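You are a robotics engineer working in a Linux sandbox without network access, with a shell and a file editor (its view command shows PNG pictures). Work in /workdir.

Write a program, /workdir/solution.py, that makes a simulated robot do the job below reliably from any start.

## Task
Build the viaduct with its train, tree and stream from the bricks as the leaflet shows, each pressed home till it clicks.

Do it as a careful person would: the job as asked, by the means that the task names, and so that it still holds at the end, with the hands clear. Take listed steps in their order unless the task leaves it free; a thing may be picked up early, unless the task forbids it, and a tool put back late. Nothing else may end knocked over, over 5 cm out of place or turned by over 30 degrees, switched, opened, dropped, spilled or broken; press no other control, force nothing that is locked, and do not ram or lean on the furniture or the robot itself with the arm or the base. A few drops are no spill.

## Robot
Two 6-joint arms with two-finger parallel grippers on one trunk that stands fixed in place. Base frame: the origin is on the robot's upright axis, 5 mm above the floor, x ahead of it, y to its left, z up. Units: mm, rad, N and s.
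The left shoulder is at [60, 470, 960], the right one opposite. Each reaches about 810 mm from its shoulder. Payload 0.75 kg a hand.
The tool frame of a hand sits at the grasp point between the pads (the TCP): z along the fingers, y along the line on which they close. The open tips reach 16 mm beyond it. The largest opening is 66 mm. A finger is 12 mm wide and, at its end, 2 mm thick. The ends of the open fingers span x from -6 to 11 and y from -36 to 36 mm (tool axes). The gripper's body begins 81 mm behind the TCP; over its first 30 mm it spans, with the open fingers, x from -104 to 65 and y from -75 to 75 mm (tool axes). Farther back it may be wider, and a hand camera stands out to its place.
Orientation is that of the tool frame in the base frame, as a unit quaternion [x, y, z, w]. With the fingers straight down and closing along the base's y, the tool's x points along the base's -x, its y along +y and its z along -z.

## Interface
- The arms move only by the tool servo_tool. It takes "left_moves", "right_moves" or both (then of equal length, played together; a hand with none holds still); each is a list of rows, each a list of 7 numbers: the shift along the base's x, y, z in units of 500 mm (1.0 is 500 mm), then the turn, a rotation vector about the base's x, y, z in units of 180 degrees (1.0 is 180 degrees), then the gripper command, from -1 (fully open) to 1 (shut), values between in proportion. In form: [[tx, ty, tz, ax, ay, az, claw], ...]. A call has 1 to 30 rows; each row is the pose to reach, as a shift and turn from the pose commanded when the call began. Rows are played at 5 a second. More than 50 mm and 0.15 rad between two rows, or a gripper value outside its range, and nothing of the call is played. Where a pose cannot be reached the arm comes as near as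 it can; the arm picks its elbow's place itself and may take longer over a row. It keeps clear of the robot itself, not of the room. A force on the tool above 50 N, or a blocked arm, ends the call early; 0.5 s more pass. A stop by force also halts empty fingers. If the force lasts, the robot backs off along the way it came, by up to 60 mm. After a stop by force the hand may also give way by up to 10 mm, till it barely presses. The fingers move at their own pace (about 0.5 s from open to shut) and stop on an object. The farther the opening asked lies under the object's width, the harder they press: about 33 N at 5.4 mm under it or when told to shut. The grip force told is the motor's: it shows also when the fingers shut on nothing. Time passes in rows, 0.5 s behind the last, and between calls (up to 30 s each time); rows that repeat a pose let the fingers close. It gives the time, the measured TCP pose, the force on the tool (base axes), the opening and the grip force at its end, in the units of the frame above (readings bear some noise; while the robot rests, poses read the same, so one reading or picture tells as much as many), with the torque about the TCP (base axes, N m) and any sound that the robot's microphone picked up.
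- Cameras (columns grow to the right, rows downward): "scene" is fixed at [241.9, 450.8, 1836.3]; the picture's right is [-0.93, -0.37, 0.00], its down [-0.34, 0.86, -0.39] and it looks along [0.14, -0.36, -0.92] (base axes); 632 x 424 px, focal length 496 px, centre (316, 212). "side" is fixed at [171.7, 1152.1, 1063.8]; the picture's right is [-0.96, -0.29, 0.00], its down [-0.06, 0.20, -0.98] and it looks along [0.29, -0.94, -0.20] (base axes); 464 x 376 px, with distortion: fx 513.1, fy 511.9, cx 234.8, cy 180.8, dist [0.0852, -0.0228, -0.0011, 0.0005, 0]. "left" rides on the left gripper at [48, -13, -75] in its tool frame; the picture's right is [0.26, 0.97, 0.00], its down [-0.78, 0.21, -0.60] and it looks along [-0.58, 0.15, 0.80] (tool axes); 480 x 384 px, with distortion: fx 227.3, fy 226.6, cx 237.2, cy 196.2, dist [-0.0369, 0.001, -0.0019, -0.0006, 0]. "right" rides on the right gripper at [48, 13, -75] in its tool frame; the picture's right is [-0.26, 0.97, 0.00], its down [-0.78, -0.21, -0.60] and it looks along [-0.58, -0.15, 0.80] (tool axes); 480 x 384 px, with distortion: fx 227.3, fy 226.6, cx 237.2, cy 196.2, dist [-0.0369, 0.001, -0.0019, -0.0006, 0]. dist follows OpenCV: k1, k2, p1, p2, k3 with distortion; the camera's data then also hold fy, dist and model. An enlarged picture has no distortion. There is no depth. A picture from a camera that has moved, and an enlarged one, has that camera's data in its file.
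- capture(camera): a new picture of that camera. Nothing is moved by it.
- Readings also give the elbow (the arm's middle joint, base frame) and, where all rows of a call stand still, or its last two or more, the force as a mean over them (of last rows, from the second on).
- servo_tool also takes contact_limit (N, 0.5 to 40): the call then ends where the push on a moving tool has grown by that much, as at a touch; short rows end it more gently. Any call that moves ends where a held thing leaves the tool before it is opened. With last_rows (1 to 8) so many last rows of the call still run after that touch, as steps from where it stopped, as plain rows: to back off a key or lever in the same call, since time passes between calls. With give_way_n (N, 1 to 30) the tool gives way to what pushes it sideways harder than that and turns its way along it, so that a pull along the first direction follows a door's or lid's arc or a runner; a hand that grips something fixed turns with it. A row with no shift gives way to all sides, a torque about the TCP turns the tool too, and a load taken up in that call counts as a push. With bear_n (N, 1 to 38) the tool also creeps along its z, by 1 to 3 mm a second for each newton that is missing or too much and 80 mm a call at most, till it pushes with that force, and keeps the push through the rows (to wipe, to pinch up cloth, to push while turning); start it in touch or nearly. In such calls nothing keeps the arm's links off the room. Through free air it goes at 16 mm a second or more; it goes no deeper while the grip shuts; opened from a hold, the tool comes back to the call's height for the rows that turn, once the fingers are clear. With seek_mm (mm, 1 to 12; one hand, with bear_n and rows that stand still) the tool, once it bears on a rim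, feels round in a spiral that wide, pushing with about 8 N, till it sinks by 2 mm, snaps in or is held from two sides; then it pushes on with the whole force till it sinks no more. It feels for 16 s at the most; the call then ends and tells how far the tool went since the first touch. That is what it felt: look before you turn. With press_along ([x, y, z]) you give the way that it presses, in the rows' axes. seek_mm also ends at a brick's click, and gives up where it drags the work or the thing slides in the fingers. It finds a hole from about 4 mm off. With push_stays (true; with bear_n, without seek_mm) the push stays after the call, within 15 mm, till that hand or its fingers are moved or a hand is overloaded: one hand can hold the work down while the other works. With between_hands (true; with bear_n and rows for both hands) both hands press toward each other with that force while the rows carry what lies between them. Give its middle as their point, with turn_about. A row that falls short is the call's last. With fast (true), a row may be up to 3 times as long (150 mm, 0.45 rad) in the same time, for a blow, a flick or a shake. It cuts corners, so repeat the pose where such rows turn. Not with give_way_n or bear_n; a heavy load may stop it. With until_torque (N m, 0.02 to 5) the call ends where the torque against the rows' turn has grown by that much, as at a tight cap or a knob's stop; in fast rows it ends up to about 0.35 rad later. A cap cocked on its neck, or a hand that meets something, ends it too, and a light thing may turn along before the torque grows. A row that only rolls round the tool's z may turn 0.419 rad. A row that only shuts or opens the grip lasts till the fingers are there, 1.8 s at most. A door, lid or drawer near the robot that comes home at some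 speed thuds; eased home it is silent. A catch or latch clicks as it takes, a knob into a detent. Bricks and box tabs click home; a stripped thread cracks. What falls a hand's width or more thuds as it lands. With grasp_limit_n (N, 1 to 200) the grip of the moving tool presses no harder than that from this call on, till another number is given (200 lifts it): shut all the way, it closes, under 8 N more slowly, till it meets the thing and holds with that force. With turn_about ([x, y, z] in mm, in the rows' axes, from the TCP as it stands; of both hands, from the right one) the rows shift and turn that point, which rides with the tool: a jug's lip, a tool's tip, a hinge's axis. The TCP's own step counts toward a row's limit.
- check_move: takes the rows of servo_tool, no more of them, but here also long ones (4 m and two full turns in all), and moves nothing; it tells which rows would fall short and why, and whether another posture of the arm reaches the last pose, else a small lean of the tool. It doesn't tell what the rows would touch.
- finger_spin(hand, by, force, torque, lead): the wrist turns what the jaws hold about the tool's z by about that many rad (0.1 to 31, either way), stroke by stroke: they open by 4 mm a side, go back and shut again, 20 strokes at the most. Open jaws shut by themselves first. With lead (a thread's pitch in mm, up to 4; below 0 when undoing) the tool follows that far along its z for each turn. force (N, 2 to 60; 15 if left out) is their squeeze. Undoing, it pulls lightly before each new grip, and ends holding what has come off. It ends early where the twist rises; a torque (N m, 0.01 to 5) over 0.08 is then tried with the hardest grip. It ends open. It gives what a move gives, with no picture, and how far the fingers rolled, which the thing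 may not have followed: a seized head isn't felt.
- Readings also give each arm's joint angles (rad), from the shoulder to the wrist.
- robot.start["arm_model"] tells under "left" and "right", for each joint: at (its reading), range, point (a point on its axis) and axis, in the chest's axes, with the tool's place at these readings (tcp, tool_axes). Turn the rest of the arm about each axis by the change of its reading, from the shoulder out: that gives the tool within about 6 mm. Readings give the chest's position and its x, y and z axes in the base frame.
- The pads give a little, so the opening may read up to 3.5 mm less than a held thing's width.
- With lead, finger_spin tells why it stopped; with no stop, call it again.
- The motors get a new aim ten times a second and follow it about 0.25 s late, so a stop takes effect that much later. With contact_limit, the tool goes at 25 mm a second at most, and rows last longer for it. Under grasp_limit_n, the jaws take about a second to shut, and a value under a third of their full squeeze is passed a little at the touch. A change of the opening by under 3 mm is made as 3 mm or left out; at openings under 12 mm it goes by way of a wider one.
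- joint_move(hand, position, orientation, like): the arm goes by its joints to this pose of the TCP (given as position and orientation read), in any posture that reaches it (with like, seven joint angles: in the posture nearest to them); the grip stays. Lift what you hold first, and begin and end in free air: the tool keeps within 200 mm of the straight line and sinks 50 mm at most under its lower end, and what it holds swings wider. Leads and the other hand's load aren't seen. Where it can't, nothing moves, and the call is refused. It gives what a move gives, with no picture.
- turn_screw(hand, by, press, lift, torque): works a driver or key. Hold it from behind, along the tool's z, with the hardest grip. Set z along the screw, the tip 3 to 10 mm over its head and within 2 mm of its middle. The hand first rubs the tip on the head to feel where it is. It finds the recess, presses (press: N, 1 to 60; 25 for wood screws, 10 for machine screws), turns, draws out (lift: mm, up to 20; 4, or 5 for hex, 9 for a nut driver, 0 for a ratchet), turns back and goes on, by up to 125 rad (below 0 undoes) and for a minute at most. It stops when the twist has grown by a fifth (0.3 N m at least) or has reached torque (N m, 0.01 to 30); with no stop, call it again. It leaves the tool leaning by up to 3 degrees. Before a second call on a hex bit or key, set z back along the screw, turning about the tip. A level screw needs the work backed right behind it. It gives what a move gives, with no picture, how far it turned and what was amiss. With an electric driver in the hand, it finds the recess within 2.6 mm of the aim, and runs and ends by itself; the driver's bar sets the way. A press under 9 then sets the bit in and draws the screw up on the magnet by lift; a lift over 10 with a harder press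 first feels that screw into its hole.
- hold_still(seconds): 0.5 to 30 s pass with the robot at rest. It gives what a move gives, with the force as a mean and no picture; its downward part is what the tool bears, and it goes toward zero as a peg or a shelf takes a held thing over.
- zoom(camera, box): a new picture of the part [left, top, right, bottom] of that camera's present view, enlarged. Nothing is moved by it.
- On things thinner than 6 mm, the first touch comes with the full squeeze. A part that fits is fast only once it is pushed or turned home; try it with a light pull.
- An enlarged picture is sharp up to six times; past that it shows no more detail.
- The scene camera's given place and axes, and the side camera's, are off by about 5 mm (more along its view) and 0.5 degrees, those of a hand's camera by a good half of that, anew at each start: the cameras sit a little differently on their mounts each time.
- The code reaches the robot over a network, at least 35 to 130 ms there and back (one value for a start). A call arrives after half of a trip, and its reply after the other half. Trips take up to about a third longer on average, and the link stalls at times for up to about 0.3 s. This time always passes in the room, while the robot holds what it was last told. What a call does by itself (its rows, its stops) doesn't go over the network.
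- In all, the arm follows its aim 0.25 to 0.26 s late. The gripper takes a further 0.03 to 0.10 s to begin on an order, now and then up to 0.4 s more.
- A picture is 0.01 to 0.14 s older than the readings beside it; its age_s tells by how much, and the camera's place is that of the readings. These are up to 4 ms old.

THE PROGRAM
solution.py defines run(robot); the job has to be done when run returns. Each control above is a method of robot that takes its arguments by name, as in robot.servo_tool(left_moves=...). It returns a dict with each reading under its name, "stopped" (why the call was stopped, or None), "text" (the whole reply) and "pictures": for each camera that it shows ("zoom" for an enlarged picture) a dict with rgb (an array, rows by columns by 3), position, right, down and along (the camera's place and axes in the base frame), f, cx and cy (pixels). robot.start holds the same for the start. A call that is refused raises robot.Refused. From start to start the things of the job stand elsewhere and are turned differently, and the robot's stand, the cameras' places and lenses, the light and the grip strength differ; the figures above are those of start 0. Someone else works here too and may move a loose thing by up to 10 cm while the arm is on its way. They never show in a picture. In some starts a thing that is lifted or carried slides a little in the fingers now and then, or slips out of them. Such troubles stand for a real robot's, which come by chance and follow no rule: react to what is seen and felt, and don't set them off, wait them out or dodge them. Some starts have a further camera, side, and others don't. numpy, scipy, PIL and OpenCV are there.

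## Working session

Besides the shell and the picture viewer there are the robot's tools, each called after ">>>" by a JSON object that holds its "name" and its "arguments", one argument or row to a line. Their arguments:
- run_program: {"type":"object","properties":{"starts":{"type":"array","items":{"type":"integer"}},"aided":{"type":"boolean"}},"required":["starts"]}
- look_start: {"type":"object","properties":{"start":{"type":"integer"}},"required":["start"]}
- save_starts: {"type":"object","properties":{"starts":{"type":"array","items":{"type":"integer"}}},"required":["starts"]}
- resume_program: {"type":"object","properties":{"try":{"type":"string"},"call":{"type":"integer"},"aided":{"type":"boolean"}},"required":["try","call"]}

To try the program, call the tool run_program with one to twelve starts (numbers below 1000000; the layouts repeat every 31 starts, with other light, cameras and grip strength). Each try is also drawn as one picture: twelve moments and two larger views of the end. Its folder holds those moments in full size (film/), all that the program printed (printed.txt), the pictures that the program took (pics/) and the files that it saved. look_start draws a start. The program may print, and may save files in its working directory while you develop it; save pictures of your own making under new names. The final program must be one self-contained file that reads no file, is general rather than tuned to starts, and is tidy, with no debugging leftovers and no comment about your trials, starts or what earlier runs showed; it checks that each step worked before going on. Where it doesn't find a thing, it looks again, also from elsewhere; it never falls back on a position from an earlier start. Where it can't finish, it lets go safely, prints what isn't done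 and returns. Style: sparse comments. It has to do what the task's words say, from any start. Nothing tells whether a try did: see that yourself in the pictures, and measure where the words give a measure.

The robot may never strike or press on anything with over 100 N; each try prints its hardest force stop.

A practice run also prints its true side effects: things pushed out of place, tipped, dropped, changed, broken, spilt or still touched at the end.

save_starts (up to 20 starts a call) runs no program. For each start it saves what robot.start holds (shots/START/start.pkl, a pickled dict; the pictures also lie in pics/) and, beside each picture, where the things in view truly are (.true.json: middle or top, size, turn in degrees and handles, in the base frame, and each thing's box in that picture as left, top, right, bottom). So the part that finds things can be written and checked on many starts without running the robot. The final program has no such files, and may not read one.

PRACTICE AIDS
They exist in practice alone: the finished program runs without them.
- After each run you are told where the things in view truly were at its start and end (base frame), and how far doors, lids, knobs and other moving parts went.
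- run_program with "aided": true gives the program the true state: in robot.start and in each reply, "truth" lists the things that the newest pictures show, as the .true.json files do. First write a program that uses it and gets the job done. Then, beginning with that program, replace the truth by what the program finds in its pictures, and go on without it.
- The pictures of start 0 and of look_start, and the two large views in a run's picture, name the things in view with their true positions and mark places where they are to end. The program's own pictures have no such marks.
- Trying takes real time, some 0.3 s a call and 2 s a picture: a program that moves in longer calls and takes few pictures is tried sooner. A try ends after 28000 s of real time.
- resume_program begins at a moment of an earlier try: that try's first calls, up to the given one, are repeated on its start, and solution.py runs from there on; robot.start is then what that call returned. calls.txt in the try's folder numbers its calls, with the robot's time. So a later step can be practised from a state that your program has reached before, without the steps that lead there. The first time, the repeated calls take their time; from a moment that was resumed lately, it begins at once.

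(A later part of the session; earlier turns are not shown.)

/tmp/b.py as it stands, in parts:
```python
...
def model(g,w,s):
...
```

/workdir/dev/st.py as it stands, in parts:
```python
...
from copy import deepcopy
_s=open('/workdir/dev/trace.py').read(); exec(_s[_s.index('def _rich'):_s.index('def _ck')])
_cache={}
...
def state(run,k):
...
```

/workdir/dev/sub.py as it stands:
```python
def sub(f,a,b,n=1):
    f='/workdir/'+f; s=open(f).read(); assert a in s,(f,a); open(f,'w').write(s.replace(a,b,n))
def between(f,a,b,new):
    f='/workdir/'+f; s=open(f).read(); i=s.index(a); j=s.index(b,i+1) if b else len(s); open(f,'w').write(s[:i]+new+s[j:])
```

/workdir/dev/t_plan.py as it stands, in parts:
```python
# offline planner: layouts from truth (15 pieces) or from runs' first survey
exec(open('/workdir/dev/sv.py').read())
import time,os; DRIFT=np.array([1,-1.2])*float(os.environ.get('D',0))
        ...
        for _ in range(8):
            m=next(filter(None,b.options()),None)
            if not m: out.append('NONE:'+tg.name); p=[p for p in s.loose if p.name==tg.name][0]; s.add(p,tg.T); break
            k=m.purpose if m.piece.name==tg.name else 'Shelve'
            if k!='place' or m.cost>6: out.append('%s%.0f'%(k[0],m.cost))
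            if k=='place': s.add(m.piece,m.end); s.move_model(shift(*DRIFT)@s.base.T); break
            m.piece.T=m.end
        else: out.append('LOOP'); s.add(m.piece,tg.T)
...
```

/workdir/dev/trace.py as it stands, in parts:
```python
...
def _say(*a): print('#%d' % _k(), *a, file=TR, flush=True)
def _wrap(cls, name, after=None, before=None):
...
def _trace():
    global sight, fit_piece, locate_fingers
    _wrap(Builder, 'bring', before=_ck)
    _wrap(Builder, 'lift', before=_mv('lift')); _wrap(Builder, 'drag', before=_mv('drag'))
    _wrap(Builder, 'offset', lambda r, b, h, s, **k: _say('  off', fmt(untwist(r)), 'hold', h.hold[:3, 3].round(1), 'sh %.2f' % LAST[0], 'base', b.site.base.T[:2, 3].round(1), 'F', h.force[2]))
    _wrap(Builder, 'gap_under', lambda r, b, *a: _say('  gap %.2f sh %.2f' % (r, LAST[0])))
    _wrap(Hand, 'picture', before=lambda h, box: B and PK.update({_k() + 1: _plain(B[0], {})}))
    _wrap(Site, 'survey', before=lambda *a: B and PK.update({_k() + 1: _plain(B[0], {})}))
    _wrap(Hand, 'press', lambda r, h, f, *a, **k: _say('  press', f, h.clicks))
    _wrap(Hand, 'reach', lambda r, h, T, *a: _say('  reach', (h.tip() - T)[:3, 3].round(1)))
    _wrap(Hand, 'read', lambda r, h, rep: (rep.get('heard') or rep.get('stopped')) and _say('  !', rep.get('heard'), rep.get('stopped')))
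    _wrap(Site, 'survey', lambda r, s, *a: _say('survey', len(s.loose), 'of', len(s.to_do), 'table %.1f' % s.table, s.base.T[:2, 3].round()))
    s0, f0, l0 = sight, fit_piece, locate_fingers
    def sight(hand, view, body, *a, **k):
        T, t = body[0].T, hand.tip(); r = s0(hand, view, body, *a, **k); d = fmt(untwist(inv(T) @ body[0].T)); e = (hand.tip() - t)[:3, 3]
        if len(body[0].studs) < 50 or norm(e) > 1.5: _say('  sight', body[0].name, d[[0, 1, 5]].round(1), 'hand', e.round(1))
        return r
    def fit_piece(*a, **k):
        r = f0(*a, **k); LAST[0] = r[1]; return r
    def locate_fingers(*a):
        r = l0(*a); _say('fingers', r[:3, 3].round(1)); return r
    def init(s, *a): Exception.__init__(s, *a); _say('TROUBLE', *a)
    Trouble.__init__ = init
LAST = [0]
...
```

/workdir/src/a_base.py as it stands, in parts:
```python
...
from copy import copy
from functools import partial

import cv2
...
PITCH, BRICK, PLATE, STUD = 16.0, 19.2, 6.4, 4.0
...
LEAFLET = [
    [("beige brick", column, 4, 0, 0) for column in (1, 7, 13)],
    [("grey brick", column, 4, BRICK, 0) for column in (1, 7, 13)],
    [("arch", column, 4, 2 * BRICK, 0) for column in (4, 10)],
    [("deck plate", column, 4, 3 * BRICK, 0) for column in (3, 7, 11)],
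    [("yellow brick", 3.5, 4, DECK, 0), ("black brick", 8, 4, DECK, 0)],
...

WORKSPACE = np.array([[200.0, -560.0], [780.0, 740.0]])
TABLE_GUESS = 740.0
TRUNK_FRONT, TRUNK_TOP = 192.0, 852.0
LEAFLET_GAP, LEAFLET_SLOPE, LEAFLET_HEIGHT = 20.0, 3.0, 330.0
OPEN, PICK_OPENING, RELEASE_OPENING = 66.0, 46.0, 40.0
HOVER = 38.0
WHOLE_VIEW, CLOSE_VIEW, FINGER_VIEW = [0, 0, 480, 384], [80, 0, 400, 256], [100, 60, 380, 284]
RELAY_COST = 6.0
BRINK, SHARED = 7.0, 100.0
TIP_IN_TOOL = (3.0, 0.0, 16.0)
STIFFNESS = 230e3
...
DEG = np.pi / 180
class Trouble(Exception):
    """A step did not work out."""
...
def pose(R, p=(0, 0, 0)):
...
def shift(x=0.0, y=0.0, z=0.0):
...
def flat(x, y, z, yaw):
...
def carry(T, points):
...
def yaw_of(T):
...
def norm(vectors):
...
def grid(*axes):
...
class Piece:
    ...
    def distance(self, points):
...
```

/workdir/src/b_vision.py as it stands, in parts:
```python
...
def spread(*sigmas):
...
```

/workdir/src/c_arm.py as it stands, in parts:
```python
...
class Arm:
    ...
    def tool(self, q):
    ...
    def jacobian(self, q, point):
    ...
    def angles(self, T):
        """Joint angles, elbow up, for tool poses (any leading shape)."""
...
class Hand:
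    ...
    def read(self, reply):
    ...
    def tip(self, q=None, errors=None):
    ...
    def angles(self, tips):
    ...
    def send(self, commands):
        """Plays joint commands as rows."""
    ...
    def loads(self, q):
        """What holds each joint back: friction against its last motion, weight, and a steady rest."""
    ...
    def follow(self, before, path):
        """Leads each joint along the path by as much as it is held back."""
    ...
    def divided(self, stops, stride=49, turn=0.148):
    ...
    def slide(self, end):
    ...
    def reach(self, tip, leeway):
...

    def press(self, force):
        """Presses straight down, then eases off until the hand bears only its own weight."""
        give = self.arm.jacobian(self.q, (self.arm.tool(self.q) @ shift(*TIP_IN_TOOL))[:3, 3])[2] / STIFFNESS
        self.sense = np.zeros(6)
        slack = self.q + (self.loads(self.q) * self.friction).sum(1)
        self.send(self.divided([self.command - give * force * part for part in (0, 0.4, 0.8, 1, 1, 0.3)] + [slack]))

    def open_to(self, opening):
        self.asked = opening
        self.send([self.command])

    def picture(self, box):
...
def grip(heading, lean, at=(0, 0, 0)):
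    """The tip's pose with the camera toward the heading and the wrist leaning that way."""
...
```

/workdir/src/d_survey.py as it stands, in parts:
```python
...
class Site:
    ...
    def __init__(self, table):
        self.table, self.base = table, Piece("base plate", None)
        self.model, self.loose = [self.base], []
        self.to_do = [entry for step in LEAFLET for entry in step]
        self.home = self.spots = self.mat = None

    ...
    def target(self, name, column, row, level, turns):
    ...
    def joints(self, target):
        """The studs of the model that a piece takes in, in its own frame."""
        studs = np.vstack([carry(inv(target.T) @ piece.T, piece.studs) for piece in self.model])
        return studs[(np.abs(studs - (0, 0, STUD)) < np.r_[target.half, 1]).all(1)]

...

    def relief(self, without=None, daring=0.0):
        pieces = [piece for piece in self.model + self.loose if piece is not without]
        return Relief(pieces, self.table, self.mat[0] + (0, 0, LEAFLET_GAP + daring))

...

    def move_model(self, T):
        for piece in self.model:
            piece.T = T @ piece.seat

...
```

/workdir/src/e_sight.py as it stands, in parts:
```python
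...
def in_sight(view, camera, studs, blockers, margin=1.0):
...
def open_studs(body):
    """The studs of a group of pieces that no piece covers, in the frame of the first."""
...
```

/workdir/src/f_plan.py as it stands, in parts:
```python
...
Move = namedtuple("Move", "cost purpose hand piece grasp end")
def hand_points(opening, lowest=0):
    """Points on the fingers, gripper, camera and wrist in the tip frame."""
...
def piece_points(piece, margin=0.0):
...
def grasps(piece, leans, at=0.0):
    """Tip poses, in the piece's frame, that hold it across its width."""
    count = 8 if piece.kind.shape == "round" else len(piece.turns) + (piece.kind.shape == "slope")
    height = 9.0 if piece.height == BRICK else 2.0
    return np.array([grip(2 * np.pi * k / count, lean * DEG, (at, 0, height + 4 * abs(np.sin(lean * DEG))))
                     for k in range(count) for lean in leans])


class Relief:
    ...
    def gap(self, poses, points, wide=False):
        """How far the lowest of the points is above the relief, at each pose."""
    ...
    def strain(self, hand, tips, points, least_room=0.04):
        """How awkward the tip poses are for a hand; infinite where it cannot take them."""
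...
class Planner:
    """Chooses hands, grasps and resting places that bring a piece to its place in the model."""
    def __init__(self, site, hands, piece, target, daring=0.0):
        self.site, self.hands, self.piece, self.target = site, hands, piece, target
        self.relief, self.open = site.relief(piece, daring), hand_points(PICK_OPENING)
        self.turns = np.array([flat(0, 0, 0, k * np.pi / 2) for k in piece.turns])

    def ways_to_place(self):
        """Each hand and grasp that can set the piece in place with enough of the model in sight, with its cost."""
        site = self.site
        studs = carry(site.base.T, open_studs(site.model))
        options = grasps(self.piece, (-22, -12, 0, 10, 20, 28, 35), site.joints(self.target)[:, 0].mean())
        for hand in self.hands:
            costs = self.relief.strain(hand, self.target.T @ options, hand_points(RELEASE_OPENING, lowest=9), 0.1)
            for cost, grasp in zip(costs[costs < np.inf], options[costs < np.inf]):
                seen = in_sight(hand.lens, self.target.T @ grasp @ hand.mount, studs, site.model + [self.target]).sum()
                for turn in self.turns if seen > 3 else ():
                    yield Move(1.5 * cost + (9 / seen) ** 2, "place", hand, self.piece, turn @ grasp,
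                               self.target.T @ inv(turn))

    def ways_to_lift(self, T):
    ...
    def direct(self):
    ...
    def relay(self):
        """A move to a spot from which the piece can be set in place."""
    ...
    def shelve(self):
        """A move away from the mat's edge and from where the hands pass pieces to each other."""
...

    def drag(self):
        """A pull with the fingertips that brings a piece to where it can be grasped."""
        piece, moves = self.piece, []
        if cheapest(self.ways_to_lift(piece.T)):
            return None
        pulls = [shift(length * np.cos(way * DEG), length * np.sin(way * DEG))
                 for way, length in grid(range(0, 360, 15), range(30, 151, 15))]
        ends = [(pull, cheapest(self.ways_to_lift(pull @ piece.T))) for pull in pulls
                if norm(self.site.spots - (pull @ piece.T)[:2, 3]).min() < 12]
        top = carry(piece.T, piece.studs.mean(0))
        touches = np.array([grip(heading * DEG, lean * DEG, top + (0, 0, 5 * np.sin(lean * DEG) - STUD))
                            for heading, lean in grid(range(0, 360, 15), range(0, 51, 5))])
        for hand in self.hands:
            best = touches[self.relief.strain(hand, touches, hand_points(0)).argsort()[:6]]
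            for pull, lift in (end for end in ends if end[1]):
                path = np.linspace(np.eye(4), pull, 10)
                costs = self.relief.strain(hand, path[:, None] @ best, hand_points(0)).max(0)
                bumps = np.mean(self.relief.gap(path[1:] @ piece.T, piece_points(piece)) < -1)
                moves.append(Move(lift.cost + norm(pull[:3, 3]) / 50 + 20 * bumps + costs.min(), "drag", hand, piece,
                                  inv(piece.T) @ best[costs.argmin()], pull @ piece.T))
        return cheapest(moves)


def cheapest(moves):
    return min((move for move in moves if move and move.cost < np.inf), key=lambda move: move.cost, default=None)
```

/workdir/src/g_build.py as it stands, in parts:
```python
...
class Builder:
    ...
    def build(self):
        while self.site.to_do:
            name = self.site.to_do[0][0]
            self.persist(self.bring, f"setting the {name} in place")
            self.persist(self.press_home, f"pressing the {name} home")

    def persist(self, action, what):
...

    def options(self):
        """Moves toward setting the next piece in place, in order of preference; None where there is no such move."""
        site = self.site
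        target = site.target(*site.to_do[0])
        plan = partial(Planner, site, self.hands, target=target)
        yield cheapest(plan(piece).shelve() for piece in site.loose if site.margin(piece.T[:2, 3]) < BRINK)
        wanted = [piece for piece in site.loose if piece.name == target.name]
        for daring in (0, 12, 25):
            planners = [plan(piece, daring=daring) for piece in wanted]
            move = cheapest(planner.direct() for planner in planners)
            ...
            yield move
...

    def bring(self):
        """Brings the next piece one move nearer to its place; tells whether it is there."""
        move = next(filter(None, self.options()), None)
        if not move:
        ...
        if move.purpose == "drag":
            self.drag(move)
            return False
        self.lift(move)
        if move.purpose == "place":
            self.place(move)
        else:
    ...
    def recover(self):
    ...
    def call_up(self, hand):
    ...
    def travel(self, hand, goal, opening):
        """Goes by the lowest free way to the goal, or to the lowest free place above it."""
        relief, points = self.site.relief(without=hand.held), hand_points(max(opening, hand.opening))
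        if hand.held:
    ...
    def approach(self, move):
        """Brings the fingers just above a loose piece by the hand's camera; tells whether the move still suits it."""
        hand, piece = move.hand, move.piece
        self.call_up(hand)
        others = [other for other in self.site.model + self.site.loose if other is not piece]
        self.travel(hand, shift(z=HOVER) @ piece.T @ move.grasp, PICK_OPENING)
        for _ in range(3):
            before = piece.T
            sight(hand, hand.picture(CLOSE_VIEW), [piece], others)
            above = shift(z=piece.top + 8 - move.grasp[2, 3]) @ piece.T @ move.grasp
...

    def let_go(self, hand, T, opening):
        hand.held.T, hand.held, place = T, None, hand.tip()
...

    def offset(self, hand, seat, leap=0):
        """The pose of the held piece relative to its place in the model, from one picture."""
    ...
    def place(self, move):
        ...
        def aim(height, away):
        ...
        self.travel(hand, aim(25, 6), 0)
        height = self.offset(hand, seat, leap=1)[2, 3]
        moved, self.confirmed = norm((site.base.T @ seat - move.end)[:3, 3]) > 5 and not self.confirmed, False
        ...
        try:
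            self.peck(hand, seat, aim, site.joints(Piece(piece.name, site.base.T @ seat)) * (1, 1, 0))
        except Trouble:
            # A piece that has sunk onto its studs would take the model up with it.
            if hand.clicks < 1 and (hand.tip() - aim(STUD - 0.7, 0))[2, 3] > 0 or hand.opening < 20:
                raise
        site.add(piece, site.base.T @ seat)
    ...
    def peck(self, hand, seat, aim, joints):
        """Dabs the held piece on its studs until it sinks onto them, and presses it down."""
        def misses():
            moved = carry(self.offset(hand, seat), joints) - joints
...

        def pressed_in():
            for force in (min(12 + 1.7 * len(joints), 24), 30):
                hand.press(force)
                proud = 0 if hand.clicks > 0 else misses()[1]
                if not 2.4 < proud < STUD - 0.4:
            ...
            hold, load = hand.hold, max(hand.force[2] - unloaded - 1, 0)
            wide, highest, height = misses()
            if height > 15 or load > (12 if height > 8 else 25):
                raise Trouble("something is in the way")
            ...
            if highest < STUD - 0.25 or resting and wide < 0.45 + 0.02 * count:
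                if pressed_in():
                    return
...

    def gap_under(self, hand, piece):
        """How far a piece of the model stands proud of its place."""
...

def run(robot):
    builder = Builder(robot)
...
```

View /workdir/pics/m.png

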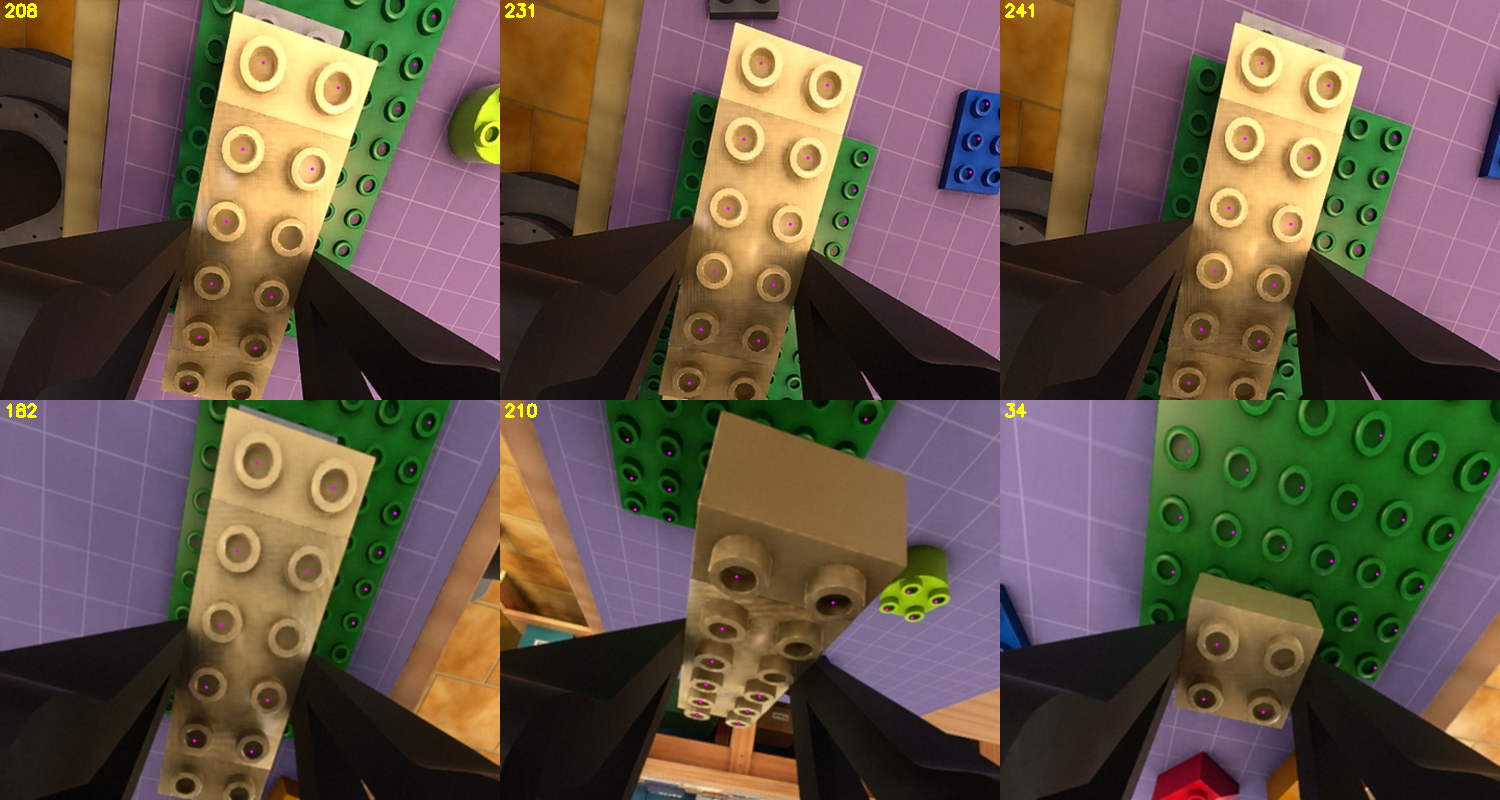

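```bash
cd /workdir
cat > /tmp/e.py <<'E'
import sys; sys.path.insert(0,'/workdir/dev')
from sub import *
f='src/f_plan.py'
sub(f,'''                seen = in_sight(hand.lens, self.target.T @ grasp @ hand.mount, studs, site.model + [self.target]).sum()
''','''                seen = min(in_sight(hand.lens, held.T @ grasp @ hand.mount, studs, site.model + [held], margin).sum()
                           for held, margin in ((self.target, 3), (raised, 1)))
''')
sub(f,'''        studs = carry(site.base.T, open_studs(site.model))
''','''        studs, raised = carry(site.base.T, open_studs(site.model)), Piece(self.piece.name, shift(z=25) @ self.target.T)
''')
sub(f,'(9 / seen) ** 2','(8 / seen) ** 2')
sub(f,'''    height = 9.0 if piece.height == BRICK else 2.0
    return np.array([grip(2 * np.pi * k / count, lean * DEG, (at, 0, height + 4 * abs(np.sin(lean * DEG))))''','''    height = 9.0 if piece.height == BRICK else 2.4
    return np.array([grip(2 * np.pi * k / count, lean * DEG, (at, 0, height + 4.5 * abs(np.sin(lean * DEG))))''')
sub(f,'''        top = carry(piece.T, piece.studs.mean(0))
        touches = np.array([grip(heading * DEG, lean * DEG, top + (0, 0, 5 * np.sin(lean * DEG) - STUD))''','''        top = carry(piece.T, piece.studs.mean(0) + (piece.kind.columns % 2 * PITCH / 2, 0, -STUD / 2))
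        touches = np.array([grip(heading * DEG, lean * DEG, top + (0, 0, 5 * np.sin(lean * DEG)))''')
f='src/c_arm.py'
between(f,'    def press(','    def open_to(','''    def give(self):
        """The lead of the joints that presses the tip straight down with one newton."""
        return -self.arm.jacobian(self.q, (self.arm.tool(self.q) @ shift(*TIP_IN_TOOL))[:3, 3])[2] / STIFFNESS

    def press(self, force):
        """Presses down, then eases off until the hand bears only its own weight."""
        self.sense = np.zeros(6)
        slack, push = self.q + (self.loads(self.q) * self.friction).sum(1), force * self.give()
        self.send(self.divided([self.command + push * part for part in (0, 0.4, 0.8, 1, 1, 0.3)] + [slack]))

''')
f='src/d_survey.py'
sub(f,'''    def move_model(''','''    def take_back(self, T):
        self.loose.append(Piece(self.model.pop().name, T))
        self.to_do = STEPS[len(self.model) - 1:]

    def move_model(''')
sub(f,'[entry for step in LEAFLET for entry in step]','STEPS')
sub('src/a_base.py',''']

WORKSPACE''',''']
STEPS = [entry for step in LEAFLET for entry in step]

WORKSPACE''')
f='src/g_build.py'
between(f,'    def let_go(','    def offset(','''    def cramped(self, tip):
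        """Whether fingers at this pose have the base plate's studs close beside them, where they would wedge."""
        return self.site.base.distance(tip[:3, 3]) < 6 and tip[2, 3] > self.site.table + PLATE

    def let_go(self, hand, T, opening):
        hand.held.T, hand.held, place = T, None, hand.tip()
        if self.cramped(place):
            hand.open_to(hand.opening + 3.2)
            hand.slide(shift(z=9) @ place)
        hand.open_to(opening)
        hand.slide(shift(z=HOVER) @ place)

    def drag(self, move):
        hand, piece = move.hand, move.piece
        start, end, hand.asked = piece.T @ move.grasp, move.end @ move.grasp, 0
        hand.reach(shift(z=9) @ start, 3)
        path = [shift(z=z) @ start for z in (5, 2.5, 1, 0)] + list(np.linspace(start, end, 12))
        hand.follow(hand.q, [hand.angles(T) + min(k, 4) * hand.give() for k, T in enumerate(path)])
        piece.T = hand.tip() @ inv(move.grasp)
        piece.T = flat(*piece.T[:2, 3], self.site.table, yaw_of(move.end))
        hand.slide(shift(z=HOVER) @ hand.tip())

''')
sub(f,'self.offset(hand, seat, leap=1)[2, 3]','self.offset(hand, seat, leap=0 if self.confirmed else 1)[2, 3]')
sub(f,'''            # A piece that has sunk onto its studs would take the model up with it.
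            if hand.clicks < 1 and (hand.tip() - aim(STUD - 0.7, 0))[2, 3] > 0 or hand.opening < 20:
''','''            # A piece that may have sunk onto its studs is left there, or it would take the model up with it.
            if hand.clicks < 1 and (hand.tip() - aim(STUD + 1.5, 0))[2, 3] > 0 or hand.opening < 20:
''')
sub(f,'''                if pressed_in():''','''                if self.cramped(aim(STUD, 0)) or pressed_in():''')
between(f,'    def gap_under(','def run(','''    def seating(self, hand, piece):
        """The pose of the newest piece of the model relative to its place."""
        view, rest = hand.picture(CLOSE_VIEW), self.site.model[:-1]
        M = sight(hand, view, rest, self.site.loose + [piece], leap=0) @ piece.seat
        piece.T = self.site.base.T @ piece.seat
        return inv(M) @ fit_piece(view, M, piece, spread(0.3, 0.3, 2, 0.03, 0.03, 0.01), rest)[0]

    def press_home(self):
        """Presses on the newest piece with the fingertips until it clicks; one that is off its studs is set anew."""
        site, hand, piece = self.site, self.placer, self.site.model[-1]
        joints = site.joints(piece)
        if hand.parked:
            self.call_up(hand)
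            self.travel(hand, shift(z=HOVER) @ piece.T @ inv(hand.hold), RELEASE_OPENING)
        x = joints[:, 0]
        ends = [x.mean()] * 2 if np.ptp(x) < 20 else [x.min() + 8, x.max() - 8]
        for at, force in zip([x.mean()] + ends * 3, (18, 24, 24, 30, 30, None)):
            offset = self.seating(hand, piece)
            wide, highest, _ = misses(offset, joints)
            if hand.clicks > 0 and highest < 3 or hand.clicks < 1 and wide > 1.3 and highest > 2 or not force:
                break
            spot = np.array([min(at, piece.studs[:, 0].max() + 5), 0, piece.height + 1])
            touch = pose((piece.T @ inv(hand.hold))[:3, :3], carry(piece.T @ offset, spot))
            hand.asked = 0
            hand.reach(shift(z=10) @ touch, 3)
            hand.follow(hand.q, [hand.angles(shift(z=z) @ touch) for z in (5, 2, 0)])
            hand.press(force)
            hand.slide(shift(z=24) @ touch)
            hand.open_to(RELEASE_OPENING)
        if hand.clicks < 1 and highest > 2:
            site.take_back(flat(*(piece.T @ offset)[:2, 3], piece.T[2, 3] + STUD, yaw_of(piece.T @ offset)))
        return True


def misses(offset, joints):
    """How far a piece with this offset from its place is beside its studs, and above them at most and on average."""
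    moved = carry(offset, joints) - joints
    return norm(moved[:, :2]).max(), moved[:, 2].max(), moved[:, 2].mean()


''')
between(f,'        def misses():','        def pressed_in','')
sub(f,'else misses()[1]','else misses(self.offset(hand, seat), joints)[1]')
sub(f,'= misses()\n','= misses(self.offset(hand, seat), joints)\n')
sub(f,'site.base.T @ seat)) * (1, 1, 0))','site.base.T @ seat)))')
sub('src/d_survey.py','''np.r_[target.half, 1]).all(1)]''','''np.r_[target.half, 1]).all(1)] * (1, 1, 0)''')
sub('src/d_survey.py','"""The studs of the model that a piece takes in, in its own frame."""','"""Where the underside of a piece takes in studs of the model, in its own frame."""')
sub(f,'''        while self.site.to_do:
            name = self.site.to_do[0][0]
            self.persist(self.bring, f"setting the {name} in place")
            self.persist(self.press_home, f"pressing the {name} home")
''','''        for _ in range(len(STEPS) + 12):
            name = self.site.to_do[0][0]
            self.persist(self.bring, f"setting the {name} in place")
            self.persist(self.press_home, f"pressing the {name} home")
            if not self.site.to_do:
                return
        raise Trouble("too many pieces would not go home")
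''')
sub('dev/trace.py',"""_wrap(Builder, 'gap_under', lambda r, b, *a: _say('  gap %.2f sh %.2f' % (r, LAST[0])))""","""_wrap(Builder, 'seating', lambda r, b, h, p: _say('  gap %.1f/%.1f sh %.2f' % (*misses(r, b.site.joints(p))[1::-1], LAST[0])))
    _wrap(Site, 'take_back', lambda *a: _say('TAKEBACK'))""")
E
python3 /tmp/e.py; cat > dev/t_seat.py <<'E'
exec(open('/workdir/dev/st.py').read())
for run in sys.argv[1:]:
    out=[]
    for l in open(f'/workdir/runs/{run}/trace.txt'):
        if l.startswith('#') and l.split()[1]=='gap':
            k=int(l.split()[0][1:]); b,h,v=state(run,k); h.robot.k-=1; p=b.site.model[-1]
            try: w,hi,_=misses(b.seating(h,p),b.site.joints(p)); out.append('%.1f/%.1f'%(hi,w)+('' if h.clicks else '?'))
            except Trouble: out.append('X')
    print(run,*out)
E
export OMP_NUM_THREADS=1 OPENBLAS_NUM_THREADS=1; (D=.7 timeout 550 python3 dev/t_plan.py > /tmp/p2.txt 2>&1 & python3 dev/t_seat.py 021_start57 021_start48 021_start33 021_start61 020_start43 020_start32; wait); cat /tmp/p2.txt
```

```text
021_start57 1.4/0.4 2.1/0.5 1.0/0.7 0.8/0.5 0.4/0.3 1.6/0.6 0.8/0.3 1.4/0.6 3.3/0.7? 1.2/0.8 3.9/0.5? 3.1/1.2? 1.5/0.5? 1.7/1.0 0.3/0.3? 0.2/0.3? -0.1/0.4? -0.0/0.2 0.8/1.2? -0.3/1.5 -0.8/0.7 -1.0/0.5 0.4/0.5 1.9/0.7 1.2/0.9 1.0/0.4 1.0/0.5
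021_start48 0.8/0.5 1.1/0.1 0.4/0.3 1.0/0.6 1.6/0.3? 1.0/0.1 0.4/0.0 1.0/0.4 0.4/0.4 1.1/0.5 1.0/0.2 1.6/0.5 -0.2/1.0? -0.8/1.0 -0.2/0.3 0.6/0.6? 0.3/0.6 2.4/1.7 1.1/0.5
021_start33 -0.1/0.2 0.9/0.2? 0.6/0.3 0.4/0.3 0.2/0.0 0.6/0.2 0.4/0.1 0.2/0.1 0.8/0.2 0.6/0.6 -0.3/0.4 1.4/0.4? 0.8/0.7 0.4/1.0? 1.0/1.2 -0.1/0.8? 0.3/0.8 -0.7/1.0 0.5/0.6? -0.1/0.7 0.4/0.3 0.8/0.5 0.2/0.4 0.1/0.6
021_start61 0.2/0.1? -0.1/0.0 0.5/0.1? 0.2/0.1 2.5/0.1? -0.2/0.1 0.4/0.2 0.2/0.1 0.2/0.0 0.3/0.2 0.8/0.2 1.9/0.5 0.2/0.2 0.7/0.1? 0.5/0.1 0.1/0.1 0.1/0.2? -0.1/0.2 -0.4/0.5 0.6/1.6 0.3/0.2 0.4/0.2 -0.1/0.1 -0.5/0.7
020_start43 0.4/0.2? 0.3/0.3 0.5/0.8 0.9/0.0 1.6/0.8? 1.2/0.8 0.6/0.3? -0.4/0.3 1.6/0.5? 0.7/0.5 0.1/0.1 1.6/0.4 1.3/0.3? 0.9/0.4? 0.7/0.3? -0.0/0.3 1.9/0.6? 0.3/0.2 0.3/0.2 -1.0/0.7 0.2/0.5 -0.0/0.3 0.3/1.4 0.2/0.3 0.4/0.2 0.3/0.3? 0.2/0.3 0.1/0.1
020_start32 0.4/0.4? -0.0/0.5 0.3/0.1 0.0/0.1 -0.2/0.0 0.5/0.1? 0.1/0.1 -0.0/0.2 0.1/0.1 0.6/0.2 0.7/0.1? 0.0/0.1 0.5/0.1 0.6/0.1 -0.6/0.6 0.3/0.3? -0.1/0.3? -0.5/0.2 -0.2/0.3 1.1/1.5 0.4/0.3 0.2/0.2 0.7/0.1? 0.2/0.1 -0.2/0.3
0 r8 r9 p6 d4 r10 r8 d3 t5 | 1 r7 p8 r9 p9 r9 d4 r8 r7 t8 | 2 S7 d7 r10 r8 d5 r7 r11 t6 | 3 S7 r8 r7 r8 r7 t5 | 4 r7 r8 p10 d2 r8 r8 r12 t7 | 5 r8 p7 p8 r8 r8 t5 | 6 S7 r7 d3 r7 r7 t5 | 7 S7 S8 p7 p10 p8 p6 p7 t5 | 8 S7 p7 p9 p15 NONE:deck plate p7 r13 t5 | 9 r9 d6 r8 d5 r7 p10 t9 | 10 r8 S8 r7 r7 r9 r7 r7 t7 | 11 p7 d4 p8 r9 t6 | 12 S7 r9 d7 p6 p10 r8 r13 t5 | 13 r11 p13 p7 p7 p8 t3 | 14 p8 r7 r13 r9 r8 t5 | 15 S8 S9 r7 r7 d5 r8 r7 t5 | 16 p8 r11 r9 t4 | 17 p6 r9 d5 d12 r8 r7 t5 | 18 p7 p10 t5 | 19 p8 p7 p7 t2 | 20 p6 t1 | 21 p6 p7 t3 | 22 p6 r8 r9 d1 r8 t7 | 23 p7 p6 p7 r8 t7 | 24 p8 r12 p12 t2 | 25 r8 d6 t2 | 26 r9 d8 p11 d7 r9 r8 d4 r8 t7 | 27 p8 d2 p7 r7 t5 | 28 S7 S9 p9 t2 | 29 r7 p6 p10 p7 t4 | 30 S7 d4 d2 p7 t5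 | 
```

```bash
cd /workdir && sed -i 's/wide > 1.3 and highest > 2 or/wide > 2.2 and highest > 2.5 or/; s/if hand.clicks < 1 and highest > 2:/if hand.clicks < 1 and highest > 2.5:/' src/g_build.py; sed "s/if not m: out.append('NONE:'+tg.name);/if not m: p=[p for p in s.loose if p.name==tg.name][0]; P=Planner(s,b.hands,p,tg); print(s.base.T[:2,3],p.T[:2,3],tg.T[:2,3],[(w.hand.side,round(w.cost)) for w in P.ways_to_place()],[(w.hand.side,round(w.cost)) for w in P.ways_to_lift(p.T)],[q.T[:2,3] for q in s.loose]); out.append('NONE:'+tg.name);/" dev/t_plan.py > /tmp/tp.py; D=.7 python3 /tmp/tp.py 8
```

```text
[421.  -47.4] [491. 134.] [ 422.19 -113.36] [('right', 3), ('right', 3), ('right', 1), ('right', 1), ('right', 1), ('right', 1), ('right', 2), ('right', 2), ('right', 4), ('right', 4), ('right', 6), ('right', 6), ('right', 3), ('right', 3), ('right', 2), ('right', 2), ('right', 2), ('right', 2), ('right', 3), ('right', 3), ('right', 7), ('right', 7)] [('left', 2), ('left', 2), ('left', 4), ('left', 2), ('left', 2), ('left', 2)] [array([491., 134.]), array([ 531., -297.]), array([441., 252.]), array([ 474., -382.]), array([480., 196.])]
8 S7 p7 p9 p15 NONE:deck plate p7 r13 t5 | 
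```

```bash
cd /workdir && cat > /tmp/e.py <<'E'
import sys; sys.path.insert(0,'/workdir/dev')
from sub import *
f='src/f_plan.py'
between(f,'    def drag(','def cheapest(','''    def drag(self):
        """A pull that brings the piece to where it can be grasped."""
        piece = self.piece
        if cheapest(self.ways_to_lift(piece.T)):
            return None
        ends = [(pull, cheapest(self.ways_to_lift(pull @ piece.T))) for pull in pulls(15, range(30, 151, 15))
                if self.site.margin((pull @ piece.T)[:2, 3]) > 22]
        return self.pull([piece], piece.studs.mean(0)[:2] + (piece.kind.columns % 2 * PITCH / 2, 0), ends)

    def pull(self, body, spot, ends):
        """The best pull with the fingertips between the studs at a spot; ends are shifts with the move that follows."""
        piece, moves, rest = self.piece, [], self.site.relief(body, self.daring)
        top = carry(piece.T, np.r_[spot, piece.height + STUD / 2])
        touches = np.array([grip(heading * DEG, lean * DEG, top + (0, 0, 5 * np.sin(lean * DEG)))
                            for heading, lean in grid(range(0, 360, 15), range(0, 51, 5))])
        for hand in self.hands:
            first = self.relief.strain(hand, touches, hand_points(0))
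            best = first.argsort()[:6]
            for pull, following in (end for end in ends if end[1]):
                path = np.linspace(np.eye(4), pull, 10)
                costs = np.maximum(first[best], rest.strain(hand, path[:, None] @ touches[best], hand_points(0)).max(0))
                bumps = np.mean(rest.gap(path[1:] @ piece.T, piece_points(piece)) < -1)
                moves.append(Move(following.cost + norm(pull[:3, 3]) / 50 + 20 * bumps + costs.min(), "drag", hand,
                                  piece, inv(piece.T) @ touches[best[costs.argmin()]], pull @ piece.T))
        return cheapest(moves)


def pulls(step, lengths):
    return [shift(length * np.cos(way * DEG), length * np.sin(way * DEG))
            for way, length in grid(range(0, 360, step), lengths)]


''')
sub(f,'''        self.site, self.hands, self.piece, self.target = site, hands, piece, target
        self.relief, self.open = site.relief(piece, daring)''','''        self.site, self.hands, self.piece, self.target, self.daring = site, hands, piece, target, daring
        self.relief, self.open = site.relief([piece], daring)''')
open('/workdir/'+f,'a').write('''def next_moves(site, hands):
    """Moves toward setting the next piece in place, in order of preference; None where there is no such move."""
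    def plan(piece, daring=0.0):
        return Planner(site, hands, piece, site.target(*site.to_do[0]), daring)

    def carrying(daring=0.0):
        move = cheapest(plan(piece, daring).direct() for piece in wanted)
        if not move or move.cost > RELAY_COST:
            move = cheapest([move] + [plan(piece, daring).relay() for piece in wanted])
        return move

    def with_model_shifted(pull):
        start = site.base.T
        site.move_model(pull @ start)
        move = site.margin(carry(site.base.T, site.base.studs)).min() > 0 and carrying()
        astray = norm((site.base.T - site.home)[:2, 3])
        site.move_model(start)
        return pull, move and move._replace(cost=move.cost + (astray / 20) ** 2)

    wanted = [piece for piece in site.loose if piece.name == site.to_do[0][0]]
    yield cheapest(plan(piece).shelve() for piece in site.loose if site.margin(piece.T[:2, 3]) < BRINK)
    if not wanted:
        return
    for daring in (0, 12, 25):
        if site.margin(site.target(*site.to_do[0]).T[:2, 3]) > BRINK:
            yield carrying(daring)
        yield cheapest(plan(piece, daring).drag() for piece in wanted)
    yield plan(site.base).pull(site.model, (0, -2 * PITCH), [with_model_shifted(pull) for pull in pulls(30, (20, 40, 80))])
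    for piece in sorted(site.loose, key=lambda piece: np.abs(piece.T[:2, 3]).sum()):
        if piece not in wanted and abs(piece.T[1, 3]) < SHARED:
            yield plan(piece).shelve()


''')
sub('src/a_base.py','from functools import partial\n','')
sub('src/d_survey.py','''    def relief(self, without=None, daring=0.0):
        pieces = [piece for piece in self.model + self.loose if piece is not without]''','''    def relief(self, without, daring=0.0):
        pieces = [piece for piece in self.model + self.loose if piece not in without]''')
f='src/g_build.py'
sub(f,'relief(without=hand.held)','relief(without=[hand.held])')
between(f,'    def options(','    def bring(','')
sub(f,'self.options())','next_moves(self.site, self.hands))')
sub(f,'''        others = [other for other in self.site.model + self.site.loose if other is not piece]
''','''        body = self.site.model if piece is self.site.base else [piece]
        others = [other for other in self.site.model + self.site.loose if other not in body]
''')
sub(f,'sight(hand, hand.picture(CLOSE_VIEW), [piece], others)','sight(hand, hand.picture(CLOSE_VIEW), body, others, leap=int(piece is not self.site.base))')
sub(f,'just above a loose piece by','just above a piece by')
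sub(f,'''yaw_of(move.end))
''','''yaw_of(move.end))
        self.site.move_model(self.site.base.T)
''')
sub(f,'''            self.drag(move)
''','''            self.drag(move)
            if move.piece is self.site.base:
                self.recover()
''')
sub('dev/t_plan.py','b.options()','next_moves(s,b.hands)')
sub('dev/t_plan.py',"else 'Shelve'","else 'Model' if m.piece is s.base else 'Shelve'")
sub('dev/t_plan.py',"            m.piece.T=m.end","            m.piece.T=m.end; s.move_model(s.base.T)")
sub('dev/t_plan.py',"out=[];","out=[]; s.move_model(shift(*eval(os.environ.get('S','0,0')))@s.base.T);")
E
python3 /tmp/e.py; export OMP_NUM_THREADS=1 OPENBLAS_NUM_THREADS=1; (D=1.5 timeout 550 python3 dev/t_plan.py > /tmp/p2.txt 2>&1 & S=90,-30 python3 dev/t_plan.py 0 3 8 13 14 24 29; wait); echo; cat /tmp/p2.txt
```

```text
0 r9 p10 d2 d19 p8 p16 p9 d4 M6 r9 r7 d3 t10 | 3 S7 r8 r7 r8 r8 r7 r7 t6 | 8 S7 p9 r16 p9 d19 p8 r17 p11 r12 r13 r16 p10 r11 t4 | 13 M27 p7 p11 p10 p10 t11 | 14 M23 r9 r7 r13 r9 r8 t16 | 24 p11 p7 r11 p8 d5 r9 M14 p11 r13 p10 t11 | 29 r7 p6 r8 p6 p6 d5 r9 p8 p7 p13 r10 p8 p7 p8 r13 p7 t7 | 
0 r8 r9 p6 d4 r10 r8 d3 t5 | 1 r7 p8 r9 p8 r10 d4 r8 r7 t7 | 2 S7 d7 r10 r8 d5 r7 r11 t5 | 3 S7 r8 r7 r8 r7 t5 | 4 r7 r8 p10 d2 r8 r8 r12 t7 | 5 r8 p9 d1 r8 r8 t5 | 6 S7 r7 d3 r7 r7 t5 | 7 S7 S8 p7 p10 p8 p7 p7 t5 | 8 S7 p7 p9 p7 r14 p7 r14 p9 r10 t5 | 9 r9 d6 r8 d5 r7 p10 t8 | 10 r8 S8 r7 r7 r9 r7 r7 t7 | 11 p7 d4 p7 r9 t5 | 12 S7 r9 d7 p10 r8 r14 t4 | 13 M3 r11 r15 r12 p8 p6 p9 t5 | 14 p8 r7 r14 r9 r8 t4 | 15 S8 S9 r7 r7 d5 r8 r7 t4 | 16 p7 r11 r9 t3 | 17 p6 r9 d5 d12 r8 p7 t5 | 18 p7 p10 t5 | 19 p8 p7 p8 t2 | 20 p6 t1 | 21 p7 t3 | 22 p6 r8 r9 d1 d1 r8 t7 | 23 p7 p6 p7 p8 t7 | 24 p7 p7 r13 r13 t2 | 25 r8 d6 t2 | 26 r10 d8 p6 p11 d7 r9 r8 d7 t6 | 27 p8 d2 p7 r8 p7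 t5 | 28 S7 S9 p8 t2 | 29 r7 p6 p10 p8 p8 t4 | 30 S7 d4 d2 p7 t5 | 
```

```bash
cd /workdir && ls && wc -l src/*.py && cat mk.sh
```

```text
__pycache__
dev
mk.sh
pics
runs
shots
solution.py
src
start0
  187 src/a_base.py
  194 src/b_vision.py
  252 src/c_arm.py
  241 src/d_survey.py
  142 src/e_sight.py
  196 src/f_plan.py
  314 src/g_build.py
 1526 total
#!/bin/bash
# mk.sh [RUN CALL] : dev build (trace.txt, log.pkl, ck.pkl), optionally resuming; EXTRA=file appends dev code
cd /workdir; cat src/*.py dev/spy.py dev/trace.py > solution.py
if [ -n "$1" ]; then echo "RESUME=('$1',$2)"; else echo "RESUME=None"; fi >> solution.py
[ -n "$EXTRA" ] && cat $EXTRA >> solution.py
python3 -m py_compile solution.py && echo built
```

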